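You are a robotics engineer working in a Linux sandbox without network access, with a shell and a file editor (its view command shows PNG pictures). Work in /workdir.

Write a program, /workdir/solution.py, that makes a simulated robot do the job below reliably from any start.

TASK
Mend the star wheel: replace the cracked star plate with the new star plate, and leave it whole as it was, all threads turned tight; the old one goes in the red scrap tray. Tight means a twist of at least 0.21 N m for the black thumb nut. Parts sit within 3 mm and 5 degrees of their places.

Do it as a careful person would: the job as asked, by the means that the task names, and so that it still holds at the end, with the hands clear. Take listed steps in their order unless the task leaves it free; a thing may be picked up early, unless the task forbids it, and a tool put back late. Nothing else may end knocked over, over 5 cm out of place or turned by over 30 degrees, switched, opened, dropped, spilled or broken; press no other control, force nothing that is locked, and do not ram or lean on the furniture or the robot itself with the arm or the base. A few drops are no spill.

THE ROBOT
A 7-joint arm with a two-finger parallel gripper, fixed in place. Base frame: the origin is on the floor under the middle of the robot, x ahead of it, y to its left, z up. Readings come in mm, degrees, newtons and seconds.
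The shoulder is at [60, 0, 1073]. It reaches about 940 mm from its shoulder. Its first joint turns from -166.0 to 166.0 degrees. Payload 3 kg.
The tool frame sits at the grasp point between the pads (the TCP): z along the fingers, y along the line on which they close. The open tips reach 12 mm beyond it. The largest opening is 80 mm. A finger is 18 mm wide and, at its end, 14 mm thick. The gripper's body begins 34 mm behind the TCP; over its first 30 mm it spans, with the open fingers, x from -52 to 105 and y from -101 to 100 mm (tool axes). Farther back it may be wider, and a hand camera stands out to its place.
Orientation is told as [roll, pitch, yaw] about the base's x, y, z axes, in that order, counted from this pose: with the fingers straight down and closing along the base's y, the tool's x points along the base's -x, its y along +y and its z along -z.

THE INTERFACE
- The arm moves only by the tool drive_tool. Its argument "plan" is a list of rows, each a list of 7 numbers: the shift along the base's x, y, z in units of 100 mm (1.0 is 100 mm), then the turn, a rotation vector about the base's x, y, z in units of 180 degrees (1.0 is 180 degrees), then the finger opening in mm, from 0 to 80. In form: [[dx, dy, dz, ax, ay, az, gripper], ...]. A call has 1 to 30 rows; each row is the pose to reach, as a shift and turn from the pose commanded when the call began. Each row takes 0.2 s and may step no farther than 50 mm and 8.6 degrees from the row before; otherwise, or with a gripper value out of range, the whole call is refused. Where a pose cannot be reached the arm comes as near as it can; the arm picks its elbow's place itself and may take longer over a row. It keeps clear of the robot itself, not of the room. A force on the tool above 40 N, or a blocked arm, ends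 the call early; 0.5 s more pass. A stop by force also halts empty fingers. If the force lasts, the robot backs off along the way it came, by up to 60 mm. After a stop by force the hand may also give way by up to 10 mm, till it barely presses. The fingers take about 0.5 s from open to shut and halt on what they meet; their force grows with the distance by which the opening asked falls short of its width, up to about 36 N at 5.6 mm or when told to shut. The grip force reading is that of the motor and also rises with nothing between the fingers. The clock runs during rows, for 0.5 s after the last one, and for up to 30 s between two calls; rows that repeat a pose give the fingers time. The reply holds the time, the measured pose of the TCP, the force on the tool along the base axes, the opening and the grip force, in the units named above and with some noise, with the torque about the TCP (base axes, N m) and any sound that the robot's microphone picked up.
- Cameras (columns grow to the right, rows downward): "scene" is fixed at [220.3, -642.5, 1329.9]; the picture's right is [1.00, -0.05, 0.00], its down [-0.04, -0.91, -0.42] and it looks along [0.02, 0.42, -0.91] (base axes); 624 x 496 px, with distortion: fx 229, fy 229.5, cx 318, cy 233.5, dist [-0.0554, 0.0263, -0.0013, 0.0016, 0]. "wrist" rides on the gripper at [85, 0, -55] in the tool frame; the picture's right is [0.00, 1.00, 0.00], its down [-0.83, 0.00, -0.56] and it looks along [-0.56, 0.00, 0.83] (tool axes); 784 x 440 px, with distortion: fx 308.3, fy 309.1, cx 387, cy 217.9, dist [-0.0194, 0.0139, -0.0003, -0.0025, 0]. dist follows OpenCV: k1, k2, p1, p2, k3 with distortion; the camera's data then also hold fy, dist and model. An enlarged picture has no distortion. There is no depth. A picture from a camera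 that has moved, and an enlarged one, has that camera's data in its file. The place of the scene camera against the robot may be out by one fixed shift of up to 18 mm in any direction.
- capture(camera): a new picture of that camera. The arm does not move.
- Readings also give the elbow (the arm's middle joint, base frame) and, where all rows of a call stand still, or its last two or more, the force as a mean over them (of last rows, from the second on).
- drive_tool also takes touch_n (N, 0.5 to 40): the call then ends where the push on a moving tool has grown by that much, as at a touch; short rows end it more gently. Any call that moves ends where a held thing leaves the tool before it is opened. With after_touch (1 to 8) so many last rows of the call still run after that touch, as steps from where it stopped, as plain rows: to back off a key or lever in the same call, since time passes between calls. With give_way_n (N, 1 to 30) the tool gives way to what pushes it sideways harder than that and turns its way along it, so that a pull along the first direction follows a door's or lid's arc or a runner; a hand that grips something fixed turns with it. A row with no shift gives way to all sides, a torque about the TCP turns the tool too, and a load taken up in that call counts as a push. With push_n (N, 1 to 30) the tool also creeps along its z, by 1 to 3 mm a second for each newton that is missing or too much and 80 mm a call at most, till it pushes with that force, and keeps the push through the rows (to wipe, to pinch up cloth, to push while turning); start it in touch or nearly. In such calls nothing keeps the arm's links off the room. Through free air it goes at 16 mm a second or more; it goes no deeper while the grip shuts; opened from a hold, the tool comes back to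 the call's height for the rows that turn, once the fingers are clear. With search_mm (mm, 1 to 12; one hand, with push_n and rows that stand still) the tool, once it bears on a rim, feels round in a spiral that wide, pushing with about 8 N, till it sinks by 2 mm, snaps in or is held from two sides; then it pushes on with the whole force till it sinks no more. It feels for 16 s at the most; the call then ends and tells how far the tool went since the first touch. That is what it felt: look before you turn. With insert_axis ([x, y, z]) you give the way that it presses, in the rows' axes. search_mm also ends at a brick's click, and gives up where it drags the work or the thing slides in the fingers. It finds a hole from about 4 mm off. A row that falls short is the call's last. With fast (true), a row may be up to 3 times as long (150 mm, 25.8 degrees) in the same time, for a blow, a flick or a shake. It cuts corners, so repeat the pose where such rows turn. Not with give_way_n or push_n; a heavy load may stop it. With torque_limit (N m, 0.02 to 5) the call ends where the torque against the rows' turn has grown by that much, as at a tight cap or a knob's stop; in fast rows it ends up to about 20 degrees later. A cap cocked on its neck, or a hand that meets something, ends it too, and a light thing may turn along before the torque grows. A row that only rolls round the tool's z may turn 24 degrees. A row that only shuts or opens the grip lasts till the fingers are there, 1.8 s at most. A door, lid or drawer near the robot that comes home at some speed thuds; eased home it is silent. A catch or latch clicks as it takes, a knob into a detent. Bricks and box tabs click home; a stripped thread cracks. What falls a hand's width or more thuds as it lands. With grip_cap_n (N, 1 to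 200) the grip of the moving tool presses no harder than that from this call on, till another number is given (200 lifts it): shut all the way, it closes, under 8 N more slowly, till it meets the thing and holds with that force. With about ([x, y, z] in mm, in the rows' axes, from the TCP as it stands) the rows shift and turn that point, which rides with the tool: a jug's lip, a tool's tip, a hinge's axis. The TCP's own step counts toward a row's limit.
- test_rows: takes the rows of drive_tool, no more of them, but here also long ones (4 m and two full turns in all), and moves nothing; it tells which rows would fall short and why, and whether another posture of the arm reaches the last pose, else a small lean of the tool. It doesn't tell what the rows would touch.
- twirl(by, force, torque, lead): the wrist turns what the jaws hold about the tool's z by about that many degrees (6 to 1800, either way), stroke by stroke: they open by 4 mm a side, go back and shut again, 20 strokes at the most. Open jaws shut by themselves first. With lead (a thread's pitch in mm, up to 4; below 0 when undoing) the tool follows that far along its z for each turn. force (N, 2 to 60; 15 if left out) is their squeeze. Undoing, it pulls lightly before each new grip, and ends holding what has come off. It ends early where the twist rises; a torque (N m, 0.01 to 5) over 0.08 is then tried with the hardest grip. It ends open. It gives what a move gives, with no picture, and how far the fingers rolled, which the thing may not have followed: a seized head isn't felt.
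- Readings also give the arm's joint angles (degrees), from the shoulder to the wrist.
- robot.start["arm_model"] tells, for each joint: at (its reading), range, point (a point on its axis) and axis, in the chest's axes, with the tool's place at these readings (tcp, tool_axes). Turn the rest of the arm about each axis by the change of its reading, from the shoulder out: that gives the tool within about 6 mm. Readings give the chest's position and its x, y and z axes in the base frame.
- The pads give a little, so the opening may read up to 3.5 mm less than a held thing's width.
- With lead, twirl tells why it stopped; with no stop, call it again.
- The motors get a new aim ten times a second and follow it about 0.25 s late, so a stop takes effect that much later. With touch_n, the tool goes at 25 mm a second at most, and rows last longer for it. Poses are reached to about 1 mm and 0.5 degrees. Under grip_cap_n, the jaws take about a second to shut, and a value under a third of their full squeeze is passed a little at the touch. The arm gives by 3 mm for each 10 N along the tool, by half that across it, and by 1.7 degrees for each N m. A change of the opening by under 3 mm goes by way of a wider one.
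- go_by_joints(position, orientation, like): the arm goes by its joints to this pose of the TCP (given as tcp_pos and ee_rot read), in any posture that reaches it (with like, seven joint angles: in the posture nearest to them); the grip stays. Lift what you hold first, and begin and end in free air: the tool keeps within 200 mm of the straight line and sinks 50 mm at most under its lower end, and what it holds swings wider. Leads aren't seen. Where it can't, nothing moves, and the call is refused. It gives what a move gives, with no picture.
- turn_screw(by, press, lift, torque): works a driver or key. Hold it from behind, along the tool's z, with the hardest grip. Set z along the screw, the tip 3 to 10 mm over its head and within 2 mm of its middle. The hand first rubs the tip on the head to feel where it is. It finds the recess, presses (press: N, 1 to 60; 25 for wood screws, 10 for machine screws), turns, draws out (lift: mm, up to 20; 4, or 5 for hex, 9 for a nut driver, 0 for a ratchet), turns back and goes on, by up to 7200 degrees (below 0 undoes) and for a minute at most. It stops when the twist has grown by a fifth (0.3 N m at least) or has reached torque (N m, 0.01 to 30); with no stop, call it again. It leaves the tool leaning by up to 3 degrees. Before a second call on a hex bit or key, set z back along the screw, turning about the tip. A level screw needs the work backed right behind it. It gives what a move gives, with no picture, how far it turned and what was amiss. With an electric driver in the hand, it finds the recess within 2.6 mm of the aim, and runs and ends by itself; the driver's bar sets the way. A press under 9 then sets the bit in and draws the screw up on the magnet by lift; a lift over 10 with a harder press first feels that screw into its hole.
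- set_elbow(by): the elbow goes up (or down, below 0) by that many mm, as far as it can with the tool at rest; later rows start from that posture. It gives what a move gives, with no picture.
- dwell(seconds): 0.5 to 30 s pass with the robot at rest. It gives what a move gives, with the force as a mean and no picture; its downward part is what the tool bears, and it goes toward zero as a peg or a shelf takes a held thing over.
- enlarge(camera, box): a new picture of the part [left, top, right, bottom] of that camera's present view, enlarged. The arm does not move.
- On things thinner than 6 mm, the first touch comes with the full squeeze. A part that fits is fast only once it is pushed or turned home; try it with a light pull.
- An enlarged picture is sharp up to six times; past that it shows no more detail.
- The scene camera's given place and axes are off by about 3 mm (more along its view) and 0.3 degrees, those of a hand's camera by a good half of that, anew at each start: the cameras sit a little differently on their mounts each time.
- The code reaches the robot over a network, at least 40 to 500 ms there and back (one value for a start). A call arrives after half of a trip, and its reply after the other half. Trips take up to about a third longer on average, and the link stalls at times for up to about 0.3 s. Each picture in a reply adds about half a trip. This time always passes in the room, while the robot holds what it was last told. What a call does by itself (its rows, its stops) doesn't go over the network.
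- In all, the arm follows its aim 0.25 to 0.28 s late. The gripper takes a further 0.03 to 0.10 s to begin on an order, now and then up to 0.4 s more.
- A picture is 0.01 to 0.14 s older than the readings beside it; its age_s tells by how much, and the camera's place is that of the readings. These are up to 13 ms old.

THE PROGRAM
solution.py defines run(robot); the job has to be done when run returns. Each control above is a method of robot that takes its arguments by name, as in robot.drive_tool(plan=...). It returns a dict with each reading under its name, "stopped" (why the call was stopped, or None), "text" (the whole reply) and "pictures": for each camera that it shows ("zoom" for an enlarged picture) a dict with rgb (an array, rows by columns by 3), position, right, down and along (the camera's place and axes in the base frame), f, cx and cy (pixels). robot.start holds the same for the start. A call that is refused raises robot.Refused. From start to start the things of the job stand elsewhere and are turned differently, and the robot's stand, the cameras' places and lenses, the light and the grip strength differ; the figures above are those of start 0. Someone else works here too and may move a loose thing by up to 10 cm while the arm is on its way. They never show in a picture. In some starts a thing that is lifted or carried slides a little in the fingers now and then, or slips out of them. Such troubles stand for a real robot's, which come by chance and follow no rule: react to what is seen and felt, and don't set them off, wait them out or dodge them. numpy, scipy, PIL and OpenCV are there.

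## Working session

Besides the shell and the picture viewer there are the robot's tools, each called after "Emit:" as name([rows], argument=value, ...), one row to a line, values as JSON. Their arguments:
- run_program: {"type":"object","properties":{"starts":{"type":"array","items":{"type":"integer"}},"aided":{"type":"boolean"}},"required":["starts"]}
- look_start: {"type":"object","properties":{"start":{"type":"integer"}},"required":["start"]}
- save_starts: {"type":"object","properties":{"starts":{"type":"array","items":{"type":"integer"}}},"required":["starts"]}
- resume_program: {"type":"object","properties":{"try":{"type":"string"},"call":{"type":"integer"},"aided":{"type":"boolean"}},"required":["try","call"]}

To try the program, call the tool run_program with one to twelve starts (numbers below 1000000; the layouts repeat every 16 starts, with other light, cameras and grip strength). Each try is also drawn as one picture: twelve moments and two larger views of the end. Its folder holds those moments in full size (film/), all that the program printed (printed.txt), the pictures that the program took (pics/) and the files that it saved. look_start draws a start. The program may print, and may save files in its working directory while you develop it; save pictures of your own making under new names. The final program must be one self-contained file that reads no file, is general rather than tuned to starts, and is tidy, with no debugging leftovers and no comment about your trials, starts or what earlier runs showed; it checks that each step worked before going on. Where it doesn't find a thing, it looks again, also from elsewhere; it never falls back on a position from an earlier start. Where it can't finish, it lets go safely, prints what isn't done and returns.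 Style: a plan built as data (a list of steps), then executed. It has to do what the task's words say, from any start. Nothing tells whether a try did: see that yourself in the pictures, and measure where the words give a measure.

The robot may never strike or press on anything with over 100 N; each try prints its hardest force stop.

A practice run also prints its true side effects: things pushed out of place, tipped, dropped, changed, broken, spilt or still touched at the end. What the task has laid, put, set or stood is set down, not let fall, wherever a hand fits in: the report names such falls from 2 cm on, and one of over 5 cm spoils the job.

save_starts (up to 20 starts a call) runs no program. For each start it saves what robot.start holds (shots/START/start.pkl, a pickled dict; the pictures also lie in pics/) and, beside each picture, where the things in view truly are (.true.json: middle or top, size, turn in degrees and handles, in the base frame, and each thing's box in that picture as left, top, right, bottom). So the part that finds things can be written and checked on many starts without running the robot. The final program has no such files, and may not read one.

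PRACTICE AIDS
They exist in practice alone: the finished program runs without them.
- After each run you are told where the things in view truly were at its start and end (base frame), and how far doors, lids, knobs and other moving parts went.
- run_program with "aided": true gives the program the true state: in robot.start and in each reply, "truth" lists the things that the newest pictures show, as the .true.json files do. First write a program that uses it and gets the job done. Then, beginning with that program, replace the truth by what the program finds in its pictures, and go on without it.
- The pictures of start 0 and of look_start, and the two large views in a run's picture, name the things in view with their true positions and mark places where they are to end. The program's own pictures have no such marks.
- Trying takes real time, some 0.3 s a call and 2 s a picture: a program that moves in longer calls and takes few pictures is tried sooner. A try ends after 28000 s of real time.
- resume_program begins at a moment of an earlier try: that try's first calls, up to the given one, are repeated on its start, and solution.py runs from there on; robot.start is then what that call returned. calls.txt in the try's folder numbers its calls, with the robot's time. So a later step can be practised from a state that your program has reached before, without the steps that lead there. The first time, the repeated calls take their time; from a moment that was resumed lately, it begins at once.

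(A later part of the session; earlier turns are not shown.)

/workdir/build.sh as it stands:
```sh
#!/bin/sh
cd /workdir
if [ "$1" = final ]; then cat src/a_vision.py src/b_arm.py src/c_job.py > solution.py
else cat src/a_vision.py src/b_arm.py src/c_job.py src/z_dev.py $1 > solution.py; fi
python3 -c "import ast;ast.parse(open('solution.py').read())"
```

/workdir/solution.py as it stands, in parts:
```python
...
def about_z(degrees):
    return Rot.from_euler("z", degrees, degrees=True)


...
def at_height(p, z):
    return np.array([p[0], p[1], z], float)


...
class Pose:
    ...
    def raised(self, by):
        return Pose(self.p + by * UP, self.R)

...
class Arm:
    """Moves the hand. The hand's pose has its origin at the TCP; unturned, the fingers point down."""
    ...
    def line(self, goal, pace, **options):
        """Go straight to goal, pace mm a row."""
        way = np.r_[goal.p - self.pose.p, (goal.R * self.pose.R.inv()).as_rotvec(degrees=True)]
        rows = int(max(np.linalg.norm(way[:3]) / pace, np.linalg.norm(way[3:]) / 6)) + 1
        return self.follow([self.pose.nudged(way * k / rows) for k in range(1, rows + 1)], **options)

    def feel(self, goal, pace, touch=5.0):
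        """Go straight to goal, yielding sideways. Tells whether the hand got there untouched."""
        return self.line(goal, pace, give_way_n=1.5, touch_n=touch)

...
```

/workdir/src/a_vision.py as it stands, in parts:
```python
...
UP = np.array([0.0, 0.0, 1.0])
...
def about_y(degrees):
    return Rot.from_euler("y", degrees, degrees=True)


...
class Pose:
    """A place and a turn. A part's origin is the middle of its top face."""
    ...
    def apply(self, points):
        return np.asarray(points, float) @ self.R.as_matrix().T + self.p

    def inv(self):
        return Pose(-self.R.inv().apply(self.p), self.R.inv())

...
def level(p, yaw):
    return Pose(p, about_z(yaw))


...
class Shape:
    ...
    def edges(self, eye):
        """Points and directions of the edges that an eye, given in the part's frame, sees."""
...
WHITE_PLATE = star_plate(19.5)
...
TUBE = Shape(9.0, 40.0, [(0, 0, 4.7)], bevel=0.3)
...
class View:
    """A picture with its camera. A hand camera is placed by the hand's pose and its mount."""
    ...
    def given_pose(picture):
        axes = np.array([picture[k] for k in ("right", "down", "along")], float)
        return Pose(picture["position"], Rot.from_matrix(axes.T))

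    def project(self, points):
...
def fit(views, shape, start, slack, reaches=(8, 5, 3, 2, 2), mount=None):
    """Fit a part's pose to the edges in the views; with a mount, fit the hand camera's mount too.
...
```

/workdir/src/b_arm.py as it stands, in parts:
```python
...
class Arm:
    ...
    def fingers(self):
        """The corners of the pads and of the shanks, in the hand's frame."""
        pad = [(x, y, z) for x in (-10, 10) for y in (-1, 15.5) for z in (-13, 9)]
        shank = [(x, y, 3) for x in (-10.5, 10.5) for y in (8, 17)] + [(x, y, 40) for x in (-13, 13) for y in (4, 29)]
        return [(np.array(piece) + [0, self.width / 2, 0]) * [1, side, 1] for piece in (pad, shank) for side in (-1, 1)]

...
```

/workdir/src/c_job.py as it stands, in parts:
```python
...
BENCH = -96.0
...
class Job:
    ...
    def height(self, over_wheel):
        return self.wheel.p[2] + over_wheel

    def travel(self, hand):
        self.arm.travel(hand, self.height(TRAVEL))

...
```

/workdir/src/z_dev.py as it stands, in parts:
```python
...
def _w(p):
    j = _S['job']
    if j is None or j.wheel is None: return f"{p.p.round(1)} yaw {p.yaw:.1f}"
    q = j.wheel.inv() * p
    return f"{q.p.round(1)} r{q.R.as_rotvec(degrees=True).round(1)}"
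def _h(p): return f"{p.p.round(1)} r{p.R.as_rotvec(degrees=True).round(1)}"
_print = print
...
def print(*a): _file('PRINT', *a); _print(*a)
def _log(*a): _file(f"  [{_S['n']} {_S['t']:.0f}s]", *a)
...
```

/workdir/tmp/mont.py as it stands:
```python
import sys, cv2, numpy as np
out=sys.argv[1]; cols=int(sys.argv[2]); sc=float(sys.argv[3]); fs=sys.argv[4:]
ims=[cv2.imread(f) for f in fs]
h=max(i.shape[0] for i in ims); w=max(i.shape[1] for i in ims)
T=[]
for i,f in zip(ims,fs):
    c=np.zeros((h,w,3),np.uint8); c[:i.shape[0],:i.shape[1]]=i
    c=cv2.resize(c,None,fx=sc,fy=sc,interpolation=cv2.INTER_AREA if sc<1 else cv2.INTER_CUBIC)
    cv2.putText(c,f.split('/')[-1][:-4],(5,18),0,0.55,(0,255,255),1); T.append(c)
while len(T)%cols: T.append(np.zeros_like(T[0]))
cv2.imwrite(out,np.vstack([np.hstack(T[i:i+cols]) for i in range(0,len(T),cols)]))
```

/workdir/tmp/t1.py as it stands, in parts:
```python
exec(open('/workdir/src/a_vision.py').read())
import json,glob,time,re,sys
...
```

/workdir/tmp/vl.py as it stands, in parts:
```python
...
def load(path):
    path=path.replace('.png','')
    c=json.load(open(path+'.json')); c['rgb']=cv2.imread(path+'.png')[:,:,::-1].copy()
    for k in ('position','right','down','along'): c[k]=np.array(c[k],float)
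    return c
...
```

```bash
cd /workdir && for s in 1606 1614; do echo == $s; ls runs/021_start$s/pics | grep png | tail -22 | tr '\n' ' '; echo; tail -n 110 runs/021_start$s/calls.txt | awk '{printf "%s %s %s; ", $1,$2,substr($4,1,5)}'; echo; done
```

```text
== 1606
266_wrist.png 269_wrist.png 272_wrist.png 275_wrist.png 278_wrist.png 282_wrist.png 285_wrist.png 288_wrist.png 291_wrist.png 294_wrist.png 297_wrist.png 300_wrist.png 303_wrist.png 306_wrist.png 309_wrist.png 312_wrist.png 317_wrist.png 320_wrist.png 327_wrist.png 334_wrist.png 341_wrist.png 348_wrist.png 
215 792.5 drive; 216 793.9 dwell; 217 794.1 captu; 218 795.2 drive; 219 796.8 drive; 220 798.0 dwell; 221 798.3 captu; 222 800.2 drive; 223 801.2 drive; 224 802.1 drive; 225 803.1 drive; 226 805.5 drive; 227 807.0 drive; 228 809.3 drive; 229 810.9 drive; 230 812.9 drive; 231 814.2 drive; 232 816.2 drive; 233 817.5 dwell; 234 817.8 captu; 235 820.1 drive; 236 821.3 dwell; 237 821.6 captu; 238 823.7 drive; 239 825.0 dwell; 240 825.2 captu; 241 827.4 drive; 242 828.7 dwell; 243 828.9 captu; 244 831.2 drive; 245 832.4 dwell; 246 832.7 captu; 247 835.0 drive; 248 836.2 dwell; 249 836.5 captu; 250 837.9 drive; 251 839.2 dwell; 252 839.4 captu; 253 841.3 drive; 254 842.5 dwell; 255 842.8 captu; 256 844.7 drive; 257 846.0 dwell; 258 846.2 captu; 259 847.7 drive; 260 849.0 dwell; 261 849.2 captu; 262 851.9 drive; 263 853.1 dwell; 264 853.4 captu; 265 856.1 drive; 266 857.4 dwell; 267 857.6 captu; 268 860.3 drive; 269 861.5 dwell; 270 861.8 captu; 271 863.9 drive; 272 865.2 dwell; 273 865.5 captu; 274 868.3 drive; 275 869.5 dwell; 276 869.8 captu; 277 873.8 drive; 278 875.1 dwell; 279 875.4 captu; 280 877.9 drive; 281 879.1 dwell; 282 879.5 captu; 283 882.5 drive; 284 883.8 dwell; 285 884.1 captu; 286 889.2 drive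; 287 890.2 drive; 288 891.5 dwell; 289 891.7 captu; 290 894.2 drive; 291 895.4 dwell; 292 895.7 captu; 293 897.5 drive; 294 898.4 drive; 295 900.0 drive; 296 901.6 drive; 297 903.1 drive; 298 904.3 dwell; 299 904.6 captu; 300 906.4 drive; 301 907.3 drive; 302 908.7 drive; 303 910.5 drive; 304 911.8 drive; 305 913.1 dwell; 306 913.4 captu; 307 915.2 drive; 308 916.3 drive; 309 917.9 drive; 310 919.4 drive; 311 920.7 drive; 312 922.0 dwell; 313 922.3 captu; 314 924.0 drive; 315 925.1 drive; 316 926.7 drive; 317 928.3 drive; 318 929.6 drive; 319 930.9 dwell; 320 931.1 captu; 321 933.0 drive; 322 934.0 drive; 323 935.6 drive; 324 937.2 drive; 
== 1614
425_wrist.png 427_wrist.png 440_wrist.png 444_wrist.png 448_wrist.png 454_wrist.png 458_wrist.png 463_wrist.png 475_wrist.png 479_wrist.png 491_wrist.png 494_wrist.png 498_wrist.png 511_wrist.png 514_wrist.png 518_wrist.png 533_wrist.png 536_wrist.png 540_wrist.png 554_wrist.png 557_wrist.png 561_wrist.png 
426 1074.7 drive; 427 1075.7 drive; 428 1076.7 drive; 429 1077.7 drive; 430 1077.9 captu; 431 1079.0 drive; 432 1080.1 drive; 433 1081.1 drive; 434 1083.9 drive; 435 1085.3 drive; 436 1086.5 drive; 437 1087.8 drive; 438 1091.0 drive; 439 1091.9 drive; 440 1094.0 drive; 441 1095.0 drive; 442 1095.3 captu; 443 1096.4 drive; 444 1097.4 drive; 445 1099.4 drive; 446 1099.7 captu; 447 1102.3 drive; 448 1103.9 drive; 449 1105.2 drive; 450 1106.3 drive; 451 1107.5 drive; 452 1112.3 drive; 453 1115.7 drive; 454 1116.7 drive; 455 1118.2 drive; 456 1119.5 dwell; 457 1119.8 captu; 458 1122.0 drive; 459 1123.0 drive; 460 1123.3 captu; 461 1124.4 drive; 462 1125.3 drive; 463 1127.5 drive; 464 1127.7 captu; 465 1129.6 drive; 466 1130.6 drive; 467 1131.6 drive; 468 1133.1 drive; 469 1134.3 drive; 470 1135.5 drive; 471 1136.7 drive; 472 1141.5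 drive; 473 1144.8 drive; 474 1145.8 drive; 475 1147.8 drive; 476 1149.1 dwell; 477 1149.4 captu; 478 1151.6 drive; 479 1152.6 drive; 480 1152.8 captu; 481 1153.9 drive; 482 1154.9 drive; 483 1156.8 drive; 484 1157.1 captu; 485 1159.8 drive; 486 1160.7 drive; 487 1161.7 drive; 488 1162.7 drive; 489 1164.2 drive; 490 1165.4 drive; 491 1166.6 drive; 492 1167.8 drive; 493 1172.6 drive; 494 1176.0 drive; 495 1177.1 drive; 496 1179.1 drive; 497 1180.4 dwell; 498 1180.6 captu; 499 1182.4 drive; 500 1183.4 drive; 501 1183.7 captu; 502 1185.6 drive; 503 1186.6 drive; 504 1188.5 drive; 505 1188.8 captu; 506 1191.4 drive; 507 1192.3 drive; 508 1193.3 drive; 509 1194.5 drive; 510 1196.1 drive; 511 1197.4 drive; 512 1198.7 drive; 513 1199.9 drive; 514 1204.7 drive; 515 1208.1 drive; 516 1209.0 drive; 517 1210.6 drive; 518 1211.8 dwell; 519 1212.2 captu; 520 1213.9 drive; 521 1214.9 drive; 522 1215.2 captu; 523 1217.1 drive; 524 1218.1 drive; 525 1220.1 drive; 526 1220.4 captu; 527 1222.3 drive; 528 1223.8 drive; 529 1225.1 drive; 530 1226.3 drive; 531 1227.5 drive; 532 1228.6 drive; 533 1230.2 drive; 534 1232.2 drive; 535 1234.2 drive; 
```

```bash
cd /workdir && P=runs/021_start1602/pics; ls $P | grep png | tail -28 | head -8 | tr '\n' ' '; python3 tmp/mont.py tmp/m1.png 3 0.66 $(ls $P/*.png | tail -24 | head -12); P=runs/021_start1606/pics; python3 tmp/mont.py tmp/m2.png 3 0.66 $(ls $P/*.png | tail -30 | head -9) $(ls $P/*.png | tail -3); P=runs/021_start1614/pics; python3 tmp/mont.py tmp/m3.png 3 0.66 $(ls $P/*.png | tail -24 | head -15)
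```

```text
207_wrist.png 210_wrist.png 214_wrist.png 218_wrist.png 224_wrist.png 226_wrist.png 229_wrist.png 242_wrist.png 
```

View /workdir/tmp/m1.png

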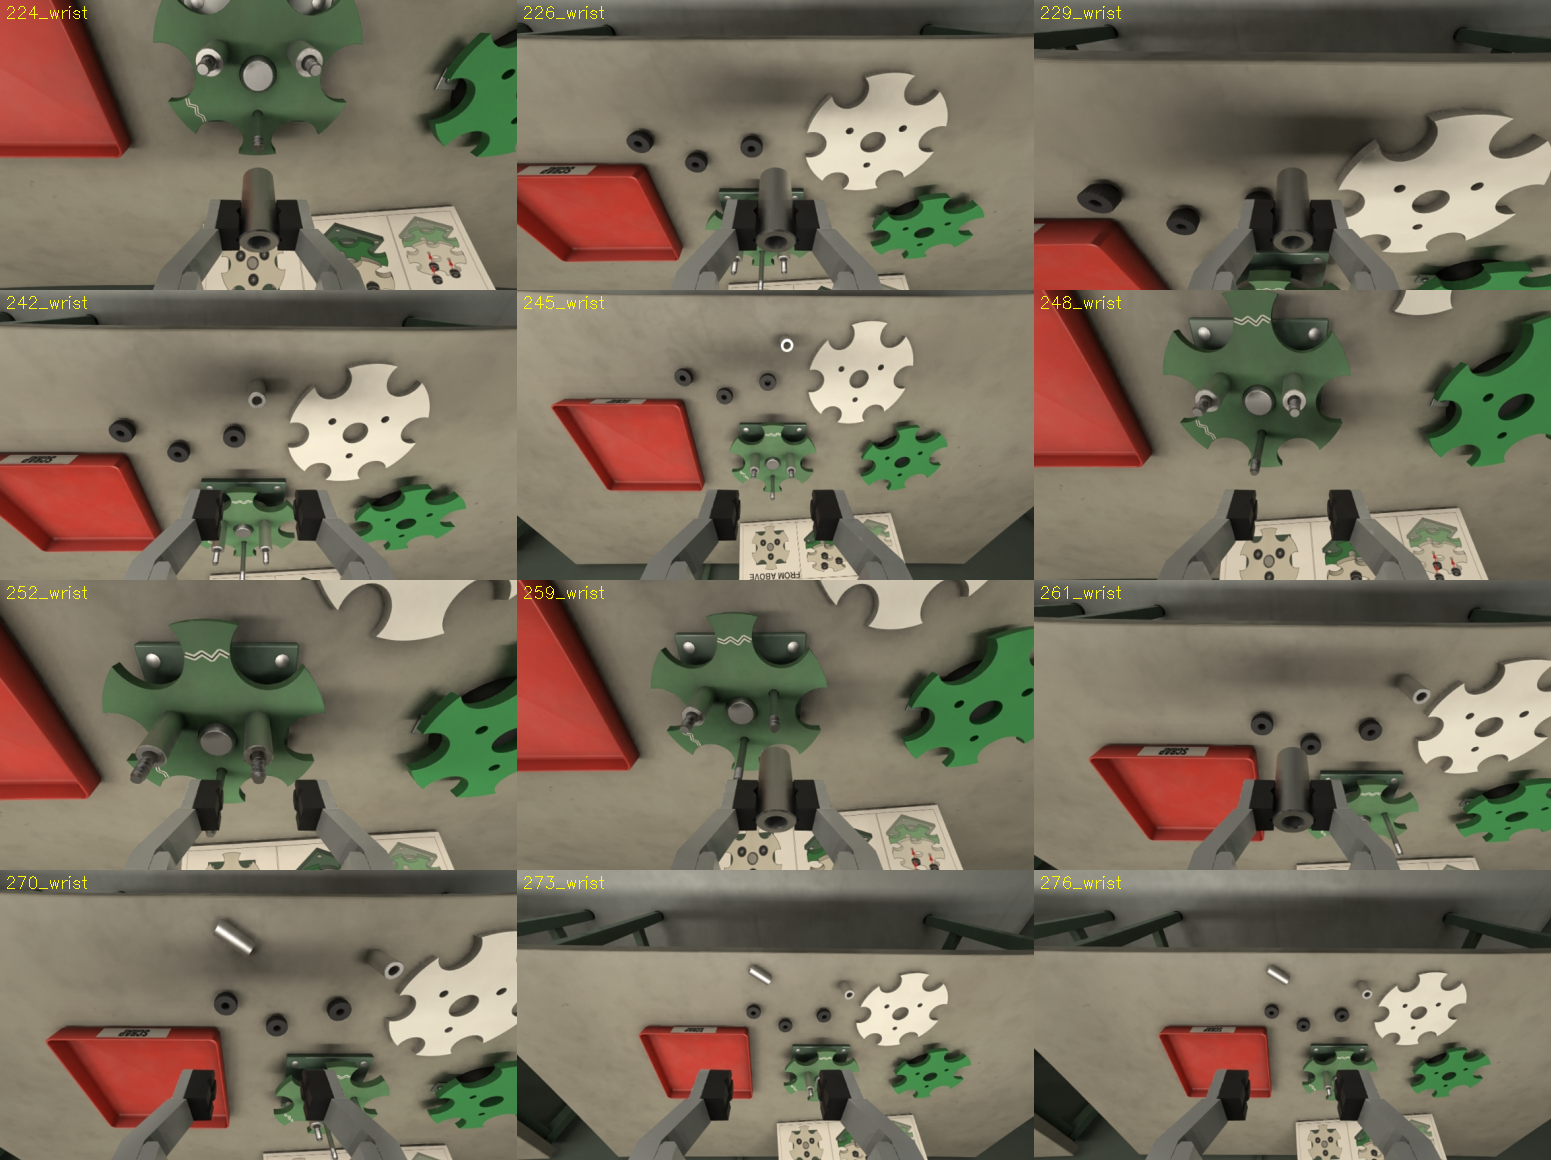

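View /workdir/tmp/m2.png

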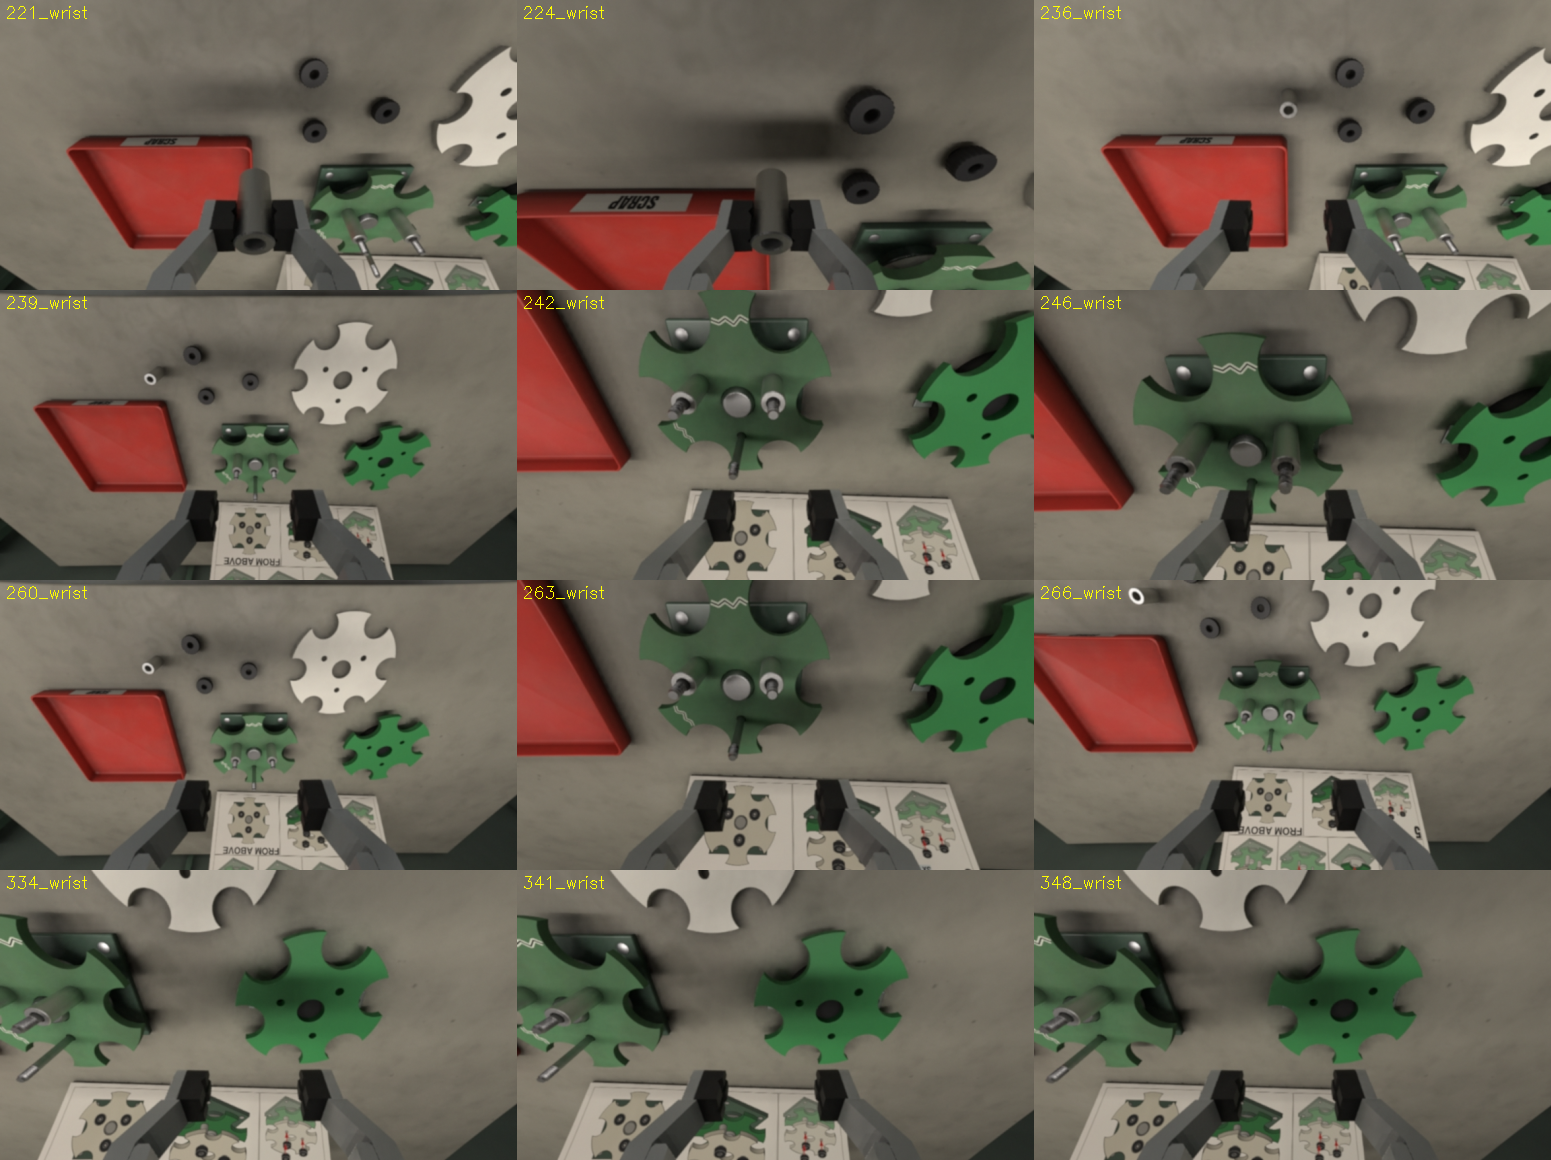

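View /workdir/tmp/m3.png

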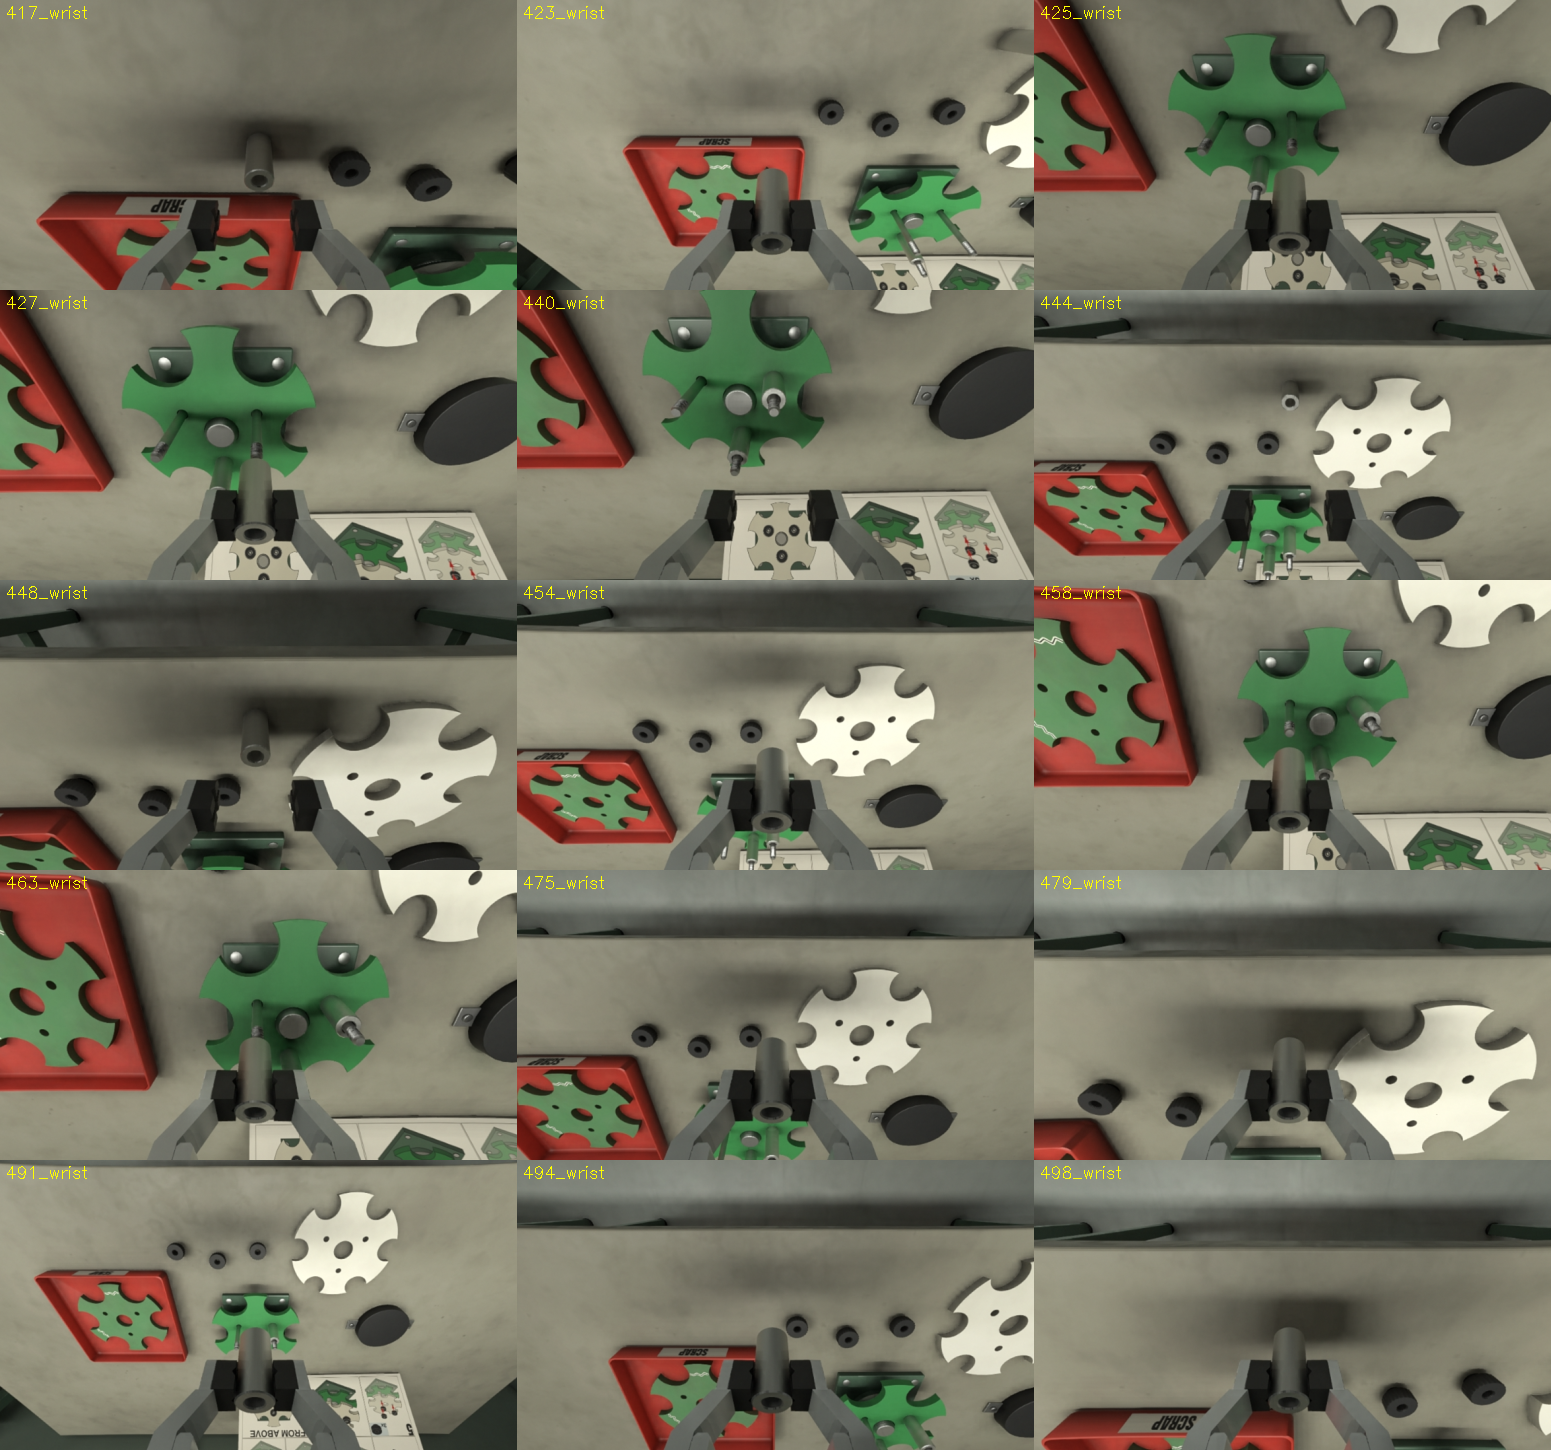

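```bash
cd /workdir && cat runs/021_start1614/pics/454_wrist.json; echo; ls tmp/*.py; cat tmp/fumble.py; grep -h PRINT runs/*/log.txt | grep -v tight | sed 's/[0-9.]* mm//' | sort | uniq -c | sort -rn | head -40
```

```text
{"position": [486.4, 79.4, 959.8], "right": [-0.0009, 1.0, 0.0014], "down": [0.8233, -0.0, 0.5675], "along": [0.5675, 0.0017, -0.8233], "f": 308.3, "cx": 387.0, "cy": 217.9, "fy": 309.1, "dist": [-0.0194, 0.0139, -0.0003, -0.0025, 0], "model": "radial", "age_s": 0.041}
tmp/base.py
tmp/cal.py
tmp/cal2.py
tmp/col.py
tmp/cut.py
tmp/dev.py
tmp/drops.py
tmp/edit.py
tmp/f1.py
tmp/f2.py
tmp/f3.py
tmp/f4.py
tmp/f5.py
tmp/fumble.py
tmp/mont.py
tmp/nutoff.py
tmp/ov.py
tmp/p1.py
tmp/p2.py
tmp/p3.py
tmp/p4.py
tmp/p5.py
tmp/p6.py
tmp/r1.py
tmp/r2.py
tmp/shares.py
tmp/slides.py
tmp/t1.py
tmp/vl.py


# dev: let plates fall at chosen moments of their carries
import random as _rnd
_follow = Arm.follow
def _follow2(a, poses, **k):
    j = _S['job']
    if j.held and j.held.kind.is_plate and a.least_width > 0 and len(poses) > 3 and not k:
        name = _name(j, j.held) + str(j.parts["new plate"].pose.p[2] > j.height(-60) and j.held.kind is WHITE)
        rng = _S.setdefault('rng', _rnd.Random(int(abs(a.mount.p[0] * 1e6))))
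        if name not in _S and rng.random() < 0.55:
            _S[name] = 1
            n = rng.randrange(1, len(poses) + 1)
            _follow(a, poses[:n])
            _log('FUMBLE', name, _w(a.pose * j.in_hand))
            keep = a.least_width; a.grip(j.held.kind.opening); a.grip(0); a.least_width = keep
            raise Trouble("(dropped on purpose)")
    return _follow(a, poses, **k)
Arm.follow = _follow2
     19 PRINT The wheel is mended.
     10 PRINT lay_aside white plate: the bench has no room for it
      7 PRINT scrap cracked plate: it is nowhere to be seen
      5 PRINT mount white plate: (dropped on purpose)
      5 PRINT lay aside white plate: (dropped on purpose)
      5 PRINT drop 0 200 0: the fingers shut to 
      4 PRINT scrap cracked plate: (dropped on purpose)
      4 PRINT mount new plate: (dropped on purpose)
      3 PRINT drop 0 200 0: dropped on purpose
      3 PRINT drop 0 130 0: dropped on purpose
      3 PRINT drop -25 -160 0: dropped on purpose
      3 PRINT drop -110 60 20: dropped on purpose
      3 PRINT drop -10 55 0: dropped on purpose
      3 PRINT Traceback (most recent call last):
      2 PRINT mount nut 3: it is no longer there
      2 PRINT mount new plate: it slipped out of the fingers
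      2 PRINT locate tray: it is nowhere to be seen
      2 PRINT lay_aside white plate: it slipped out of the fingers
      2 PRINT drop -150 100 0: dropped on purpose
      2 PRINT drop -100 -70 -20: dropped on purpose
      1 PRINT scrap cracked plate: the hand met something
      1 PRINT mount spacer 2: it rests  too high
      1 PRINT drop -10 55 0: it slipped out of the fingers
      1 PRINT Not done: drop 0 200 0; drop -100 -70 -20; drop -150 100 0
```

```bash
cd /workdir && cat > tmp/off.py <<'EOF'
"""offline helpers: load pictures of a run"""
import sys, json, glob, numpy as np, cv2, os
from PIL import Image
src = ''.join(open(f'/workdir/src/{n}.py').read() for n in ('a_vision','b_arm','c_job'))
exec(compile(src, 'src', 'exec'), globals())
np.set_printoptions(suppress=True, linewidth=200)
def pic(run, n, cam='wrist'):
    b = f'/workdir/runs/{run}/pics/{n:03d}_{cam}'
    p = json.load(open(b + '.json')); p['rgb'] = np.array(Image.open(b + '.png').convert('RGB')); return p
def nums(run): return sorted(int(os.path.basename(f).split('_')[0]) for f in glob.glob(f'/workdir/runs/{run}/pics/*_wrist.png'))
class FakeArm(Arm):
    def __init__(s, width): s.width = width
NOM = Pose([-85, 0, 55], View.given_pose(dict(position=[0,0,0], right=[0,1,0], down=[0.8233,0,0.5675], along=[0.5675,0,-0.8233])).R)
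class Run:
    def __init__(s, run, centre, yaw=None):
        s.run = run; s.n = nums(run)
        g = View.given_pose(pic(run, 0))
        s.nominal = Pose(NOM.p, NOM.R)
        s.mount = s.nominal
    def hand(s, n): return View.given_pose(pic(s.run, n)) * s.nominal.inv()
    def view(s, n, width=44, local=False):
        h = Pose() if local else s.hand(n)
        return View(pic(s.run, n), h, s.mount, [h.apply(c) for c in FakeArm(width).fingers()])
    def calibrate(s, wheel, ns):
        views = [s.view(n, 80) for n in ns]
        for reaches in ((12, 8, 5, 3), (3, 2, 2)):
            wheel, share, s.mount = fit(views, WHITE_PLATE, wheel, [5, 5, 5, 0, 0, 3], reaches, s.mount)
        s.wheel = wheel; return share
def draw(view, shape, pose, img=None, colour=(0,255,0), z=4):
    if img is None: img = cv2.resize(view.rgb.astype(np.uint8)[..., ::-1], None, fx=z, fy=z, interpolation=cv2.INTER_CUBIC)
    pts, _ = shape.edges(pose.inv().apply(view.pose.p))
    for u, v in view.project(pose.apply(pts)): cv2.circle(img, (int((u+.5)*z), int((v+.5)*z)), 1, colour, -1)
    return img
def crop(img, view, p, half=70, z=4):
    u, v = view.project(np.array([p]))[0]
    pad = cv2.copyMakeBorder(img, *[half*z*2]*4, cv2.BORDER_CONSTANT)
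    u = int(np.clip(u,-half,img.shape[1]/z+half)*z) + half*z*2; v = int(np.clip(v,-half,img.shape[0]/z+half)*z) + half*z*2
    return pad[v-half*z:v+half*z, u-half*z:u+half*z]
def hs(p): return f"{p.p.round(1)} r{p.R.as_rotvec(degrees=True).round(1)}"
EOF
cat > tmp/o1.py <<'EOF'
exec(open('/workdir/tmp/off.py').read())
R = Run('021_start1614', None)
print(R.n[:12])
for n in R.n[:9]: print(n, hs(R.hand(n)))
print(R.calibrate(level([795,50,836], 0), R.n[2:8]), hs(R.wheel), hs(R.mount))
pose = Pose([0,0,7]); T=[]
for n in (423,425,427, 454,458,463,475,479,494,498):
    if n in (423,454): pose = Pose([0,0,7])
    v = R.view(n, 17.6, True)
    pose, share, _ = fit([v], TUBE, pose, [2,.5,2,0,0,0], (5,3,2,2))
    print(n, hs(pose), round(share,2))
    T.append(crop(draw(v, TUBE, pose), v, [0,0,-12], 75))
cv2.imwrite('tmp/m1.png', cv2.resize(np.vstack([np.hstack(T[:5]), np.hstack(T[5:])]), None, fx=.6, fy=.6, interpolation=cv2.INTER_AREA))
EOF
python3 tmp/o1.py
```

```text
[0, 4, 8, 13, 17, 22, 27, 30, 34, 38, 41, 45]
0 [ 436.   213.  1068.7] r[ 0.1  0.3 -0. ]
4 [ 435.9  213.2 1068.7] r[ 0.1  0.3 -0. ]
8 [ 755.7   33.4 1027.6] r[0.1 0.5 2.6]
13 [797.   47.1 944.4] r[ -0.7  -0.4 179.9]
17 [798.7  47.7 944.8] r[-0.3  0.1 90.4]
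22 [757.5  47.3 969.6] r[  0.5 -24.9   0.3]
27 [777.6 117.6 945.6] r[0.1 0.6 0.3]
30 [795.5  47.1 911. ] r[ 0.  -0.1  0. ]
34 [ 723.5   48.5 1023.5] r[ 0.1  0.3 -0. ]
0.8626840317100792 [796.7  48.5 835.5] r[0.  0.  0.1] [-84.6   0.7  55. ] r[107.3 107.5  33.4]
423 [1.6 0.3 7.1] r[0. 0. 0.] 0.77
425 [1.2 0.3 7.6] r[0. 0. 0.] 0.83
427 [1.5 0.3 7.2] r[0. 0. 0.] 0.77
454 [1.4 0.1 6.7] r[0. 0. 0.] 0.76
458 [1.3 0.2 6.7] r[0. 0. 0.] 0.73
463 [1.3 0.2 6.7] r[0. 0. 0.] 0.73
475 [1.4 0.1 6.6] r[0. 0. 0.] 0.72
479 [1.3 0.2 6.7] r[0. 0. 0.] 0.75
494 [1.4 0.1 6.7] r[0. 0. 0.] 0.76
498 [1.3 0.2 6.7] r[0. 0. 0.] 0.71
```

```bash
cd /workdir && cat >> tmp/o1.py <<'EOF'
for n in (417,423,425,427,444,448,454,458,463,475,479,494,498, 514, 518): print(n, hs(R.wheel.inv()*R.hand(n)))
for n in (454,458,463,475):
  v = R.view(n, 17.6, True)
  for ih in ([0,0,7],[-1,0,7],[2,0,7],[3,0,7]):
    res=[]
    for slide in range(-10,7,2):
        for lean in range(-24,25,8):
            pose, share, _ = fit([v], TUBE, Pose(slide*UP, about_y(lean))*Pose(ih), [2,.5,2,0,0,0], (5,3,2,2))
            res.append((share-0.015*abs(lean), share, hs(pose)))
    res.sort(reverse=True); print(n, ih, [(round(a,2), c) for a,b,c in res[:4]], 'first', fit([v], TUBE, Pose(ih), [2,.5,2,0,0,0], (5,3,2,2))[1])
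EOF
python3 tmp/o1.py | tail -32
```

```text
498 [1.3 0.2 6.7] r[0. 0. 0.] 0.71
417 [-169.6 -202.3  -24.4] r[-0.3  0.3 -0.2]
423 [-170.5 -198.8   71.7] r[ 0.1 -0.1 -0.2]
425 [-20.7  30.1  67.7] r[ 0.1  0.2 -0. ]
427 [-20.3  31.   49.6] r[0.1 0.2 0. ]
444 [-226.4   31.4   69.1] r[0.1 0.5 0.1]
448 [-223.7   31.9  -23. ] r[ 0.1 -0.1 -0.4]
454 [-225.3   31.4   69.3] r[ 0.1 -0.  -0. ]
458 [-14.1 -32.3  69.3] r[ 0.1  8.1 -0. ]
463 [-14.2 -33.6  46.7] r[0.1 8.5 0.1]
475 [-218.2   32.3   69.8] r[ 0.   8.3 -0. ]
479 [-219.9   30.6  -26.4] r[ 0.3  8.3 -0.3]
494 [-219.7 -163.5   69.7] r[ 0.1  8.1 -0.1]
498 [-220.3 -164.1  -26.2] r[ 0.1  8.8 -0.1]
514 [-219.3 -164.1   70.3] r[ 0.3  8.4 -0.1]
518 [-218.4 -166.   -26.4] r[ 0.   8.2 -0.6]
454 [0, 0, 7] [(0.79, '[1.  0.2 7.1] r[0. 0. 0.]'), (0.76, '[1.4 0.1 6.7] r[0. 0. 0.]'), (0.67, '[-5.6  0.2  9.2] r[ 0. -8.  0.]'), (0.61, '[6.9 0.1 5. ] r[0. 8. 0.]')] first 0.7636363636363637
454 [-1, 0, 7] [(0.75, '[1.4 0.1 6.7] r[0. 0. 0.]'), (0.75, '[1.3 0.1 6.8] r[0. 0. 0.]'), (0.67, '[-5.6  0.2  9.2] r[ 0. -8.  0.]'), (0.51, '[-0.2  0.2  4.5] r[0. 0. 0.]')] first 0.7545454545454545
454 [2, 0, 7] [(0.75, '[1.4 0.1 6.7] r[0. 0. 0.]'), (0.75, '[1.4 0.1 6.7] r[0. 0. 0.]'), (0.68, '[-5.4  0.2  9.1] r[ 0. -8.  0.]'), (0.6, '[-1.8  0.3 10.6] r[0. 0. 0.]')] first 0.7545454545454545
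454 [3, 0, 7] [(0.77, '[1.4 0.1 6.7] r[0. 0. 0.]'), (0.76, '[1.5 0.1 6.7] r[0. 0. 0.]'), (0.6, '[7.  0.1 4.9] r[0. 8. 0.]'), (0.57, '[ 5.7 -0.3  1.6] r[0. 0. 0.]')] first 0.7727272727272727
458 [0, 0, 7] [(0.73, '[1.2 0.2 6.7] r[0. 0. 0.]'), (0.73, '[1.2 0.2 6.7] r[0. 0. 0.]'), (0.68, '[-5.7  0.3  9.2] r[ 0. -8.  0.]'), (0.63, '[6.7 0.2 5.1] r[0. 8. 0.]')] first 0.7339449541284404
458 [-1, 0, 7] [(0.73, '[1.2 0.2 6.8] r[0. 0. 0.]'), (0.73, '[1.2 0.2 6.7] r[0. 0. 0.]'), (0.66, '[-5.8  0.3  9.3] r[ 0. -8.  0.]'), (0.63, '[6.7 0.2 5.1] r[0. 8. 0.]')] first 0.7339449541284404
458 [2, 0, 7] [(0.74, '[1.3 0.2 6.7] r[0. 0. 0.]'), (0.73, '[1.3 0.2 6.7] r[0. 0. 0.]'), (0.69, '[-5.6  0.3  9.2] r[ 0. -8.  0.]'), (0.64, '[6.8 0.1 5. ] r[0. 8. 0.]')] first 0.7431192660550459
458 [3, 0, 7] [(0.74, '[1.3 0.2 6.7] r[0. 0. 0.]'), (0.73, '[1.3 0.2 6.7] r[0. 0. 0.]'), (0.65, '[6.9 0.2 4.9] r[0. 8. 0.]'), (0.58, '[ 5.5 -0.2  1.7] r[0. 0. 0.]')] first 0.7431192660550459
463 [0, 0, 7] [(0.73, '[1.2 0.2 6.8] r[0. 0. 0.]'), (0.67, '[-5.7  0.2  9.2] r[ 0. -8.  0.]'), (0.67, '[0.5 0.2 7.6] r[0. 0. 0.]'), (0.6, '[6.8 0.1 5. ] r[0. 8. 0.]')] first 0.7339449541284404
463 [-1, 0, 7] [(0.74, '[1.2 0.2 6.8] r[0. 0. 0.]'), (0.74, '[1.2 0.2 6.8] r[0. 0. 0.]'), (0.67, '[-5.8  0.2  9.2] r[ 0. -8.  0.]'), (0.61, '[-2.6  0.2 11.4] r[0. 0. 0.]')] first 0.7431192660550459
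463 [2, 0, 7] [(0.73, '[1.3 0.2 6.7] r[0. 0. 0.]'), (0.73, '[1.3 0.2 6.7] r[0. 0. 0.]'), (0.67, '[-5.6  0.2  9.1] r[ 0. -8.  0.]'), (0.62, '[6.9 0.1 4.9] r[0. 8. 0.]')] first 0.7339449541284404
463 [3, 0, 7] [(0.73, '[1.3 0.2 6.7] r[0. 0. 0.]'), (0.73, '[1.3 0.2 6.7] r[0. 0. 0.]'), (0.63, '[6.9 0.1 4.9] r[0. 8. 0.]'), (0.57, '[ 5.3 -0.1  1.9] r[0. 0. 0.]')] first 0.7339449541284404
475 [0, 0, 7] [(0.73, '[1.4 0.1 6.6] r[0. 0. 0.]'), (0.57, '[ 5.2 -0.3  1.9] r[0. 0. 0.]'), (0.55, '[6.9 0.  4.9] r[0. 8. 0.]'), (0.53, '[-1.7  0.4 10.4] r[0. 0. 0.]')] first 0.7272727272727273
475 [-1, 0, 7] [(0.73, '[1.4 0.1 6.6] r[0. 0. 0.]'), (0.72, '[1.4 0.1 6.7] r[0. 0. 0.]'), (0.6, '[-5.6  0.3  9.2] r[ 0. -8.  0.]'), (0.47, '[-0.5  0.3  4.7] r[0. 0. 0.]')] first 0.7272727272727273
475 [2, 0, 7] [(0.72, '[1.5 0.1 6.6] r[0. 0. 0.]'), (0.72, '[1.4 0.1 6.6] r[0. 0. 0.]'), (0.56, '[7.1 0.  4.8] r[0. 8. 0.]'), (0.56, '[ 5.5 -0.3  1.7] r[0. 0. 0.]')] first 0.7181818181818181
475 [3, 0, 7] [(0.73, '[1.5 0.1 6.6] r[0. 0. 0.]'), (0.72, '[1.5 0.1 6.6] r[0. 0. 0.]'), (0.58, '[ 7.7 -0.6 -0.9] r[0. 0. 0.]'), (0.56, '[7.1 0.  4.8] r[0. 8. 0.]')] first 0.7272727272727273
```

View /workdir/tmp/m1.png

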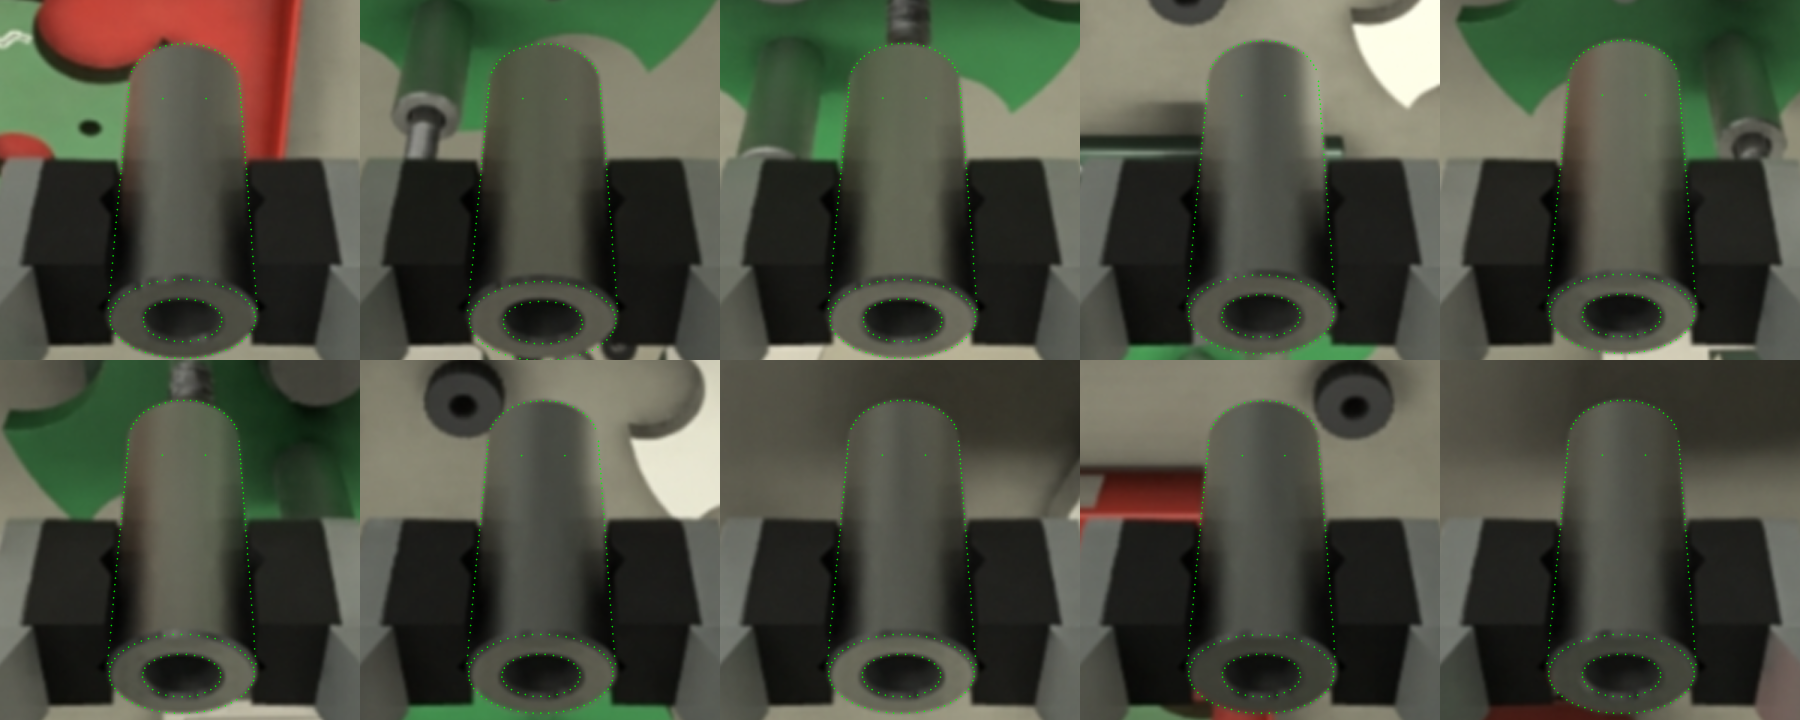

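```bash
cd /workdir && cp -r src tmp/src_v21 && cp solution.py tmp/solution_v21.py && sed -n '/def clearance/,/def awkwardness/p' src/c_job.py && cat > tmp/probe.py <<'EOF'


_note = Arm.note
def _note2(a, r): _note(a, r); a.q = r['joint angles']; a.elbow = r['elbow']
Arm.note = _note2
def probe(j, yaw, th):
    a = j.arm; a.opening = 36.0
    p = j.wheel.apply([-190, 0, BENCH])
    goal = Pose(p + 70 * UP, about_z(j.wheel.yaw + float(yaw)) * about_y(float(th)))
    try:
        j.travel(goal)
    except Trouble as e:
        _log('PROBE', yaw, th, 'unreachable', e, _w(a.pose), a.q); j.travel(level(at_height(p, j.height(150)), j.wheel.yaw)); return
    a.feel(goal.raised(-68), 3, touch=4)
    _log('PROBE', yaw, th, 'touch at', round(a.pose.p[2] - j.height(BENCH), 1), 'tilt', round(a.pose.tilt, 1), a.stopped[:40], 'T', a.torque, 'q', a.q)
    j.robot.capture(camera='scene')
    a.line(a.pose.raised(30), 10)
PLAN = [(Job.survey,)] + [(probe, y, t) for y, t in [('90','-15'),('90','-25'),('90','-35'),('90','-45'),('90','45'),('90','60'),('90','70'),('90','80'),('-90','70'), ('-90','0'),('-135','70'),('180','0'),('180','60'),('135','0'),('135','70')]]
EOF
./build.sh tmp/probe.py
```

```text
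    def clearance(self, hand, part):
        """How far the open hand in that pose stays from the things round the part."""
        things = [other.pose.apply(points) for other in self.parts.values() if other is not part and other.pose
                  for points in (other.kind.shape.points, other.kind.shape.face)]
        x, y, z = hand.inv().apply(np.vstack([*things, self.tray.apply(TRAY_RIM), self.wheel.apply(FIXTURE)])).T
        fingers = np.max([abs(x) - 9, abs(abs(y) - part.kind.opening / 2 - 7) - 7, 4 * (-12 - z)], 0)
        body = np.max([abs(x) - 35, abs(y) - 102, 34 - z], 0)
        camera = np.max([abs(x + 70) - 35, abs(y) - 25, 34 - z], 0)
        corners = hand.apply([(x, side * y, 34) for x, y in ((35, 102), (-35, 102), (-105, 25)) for side in (-1, 1)])
        return min(fingers.min(), body.min(), camera.min(), corners[:, 2].min() - self.height(BENCH))

    def awkwardness(self, hand, part):
```

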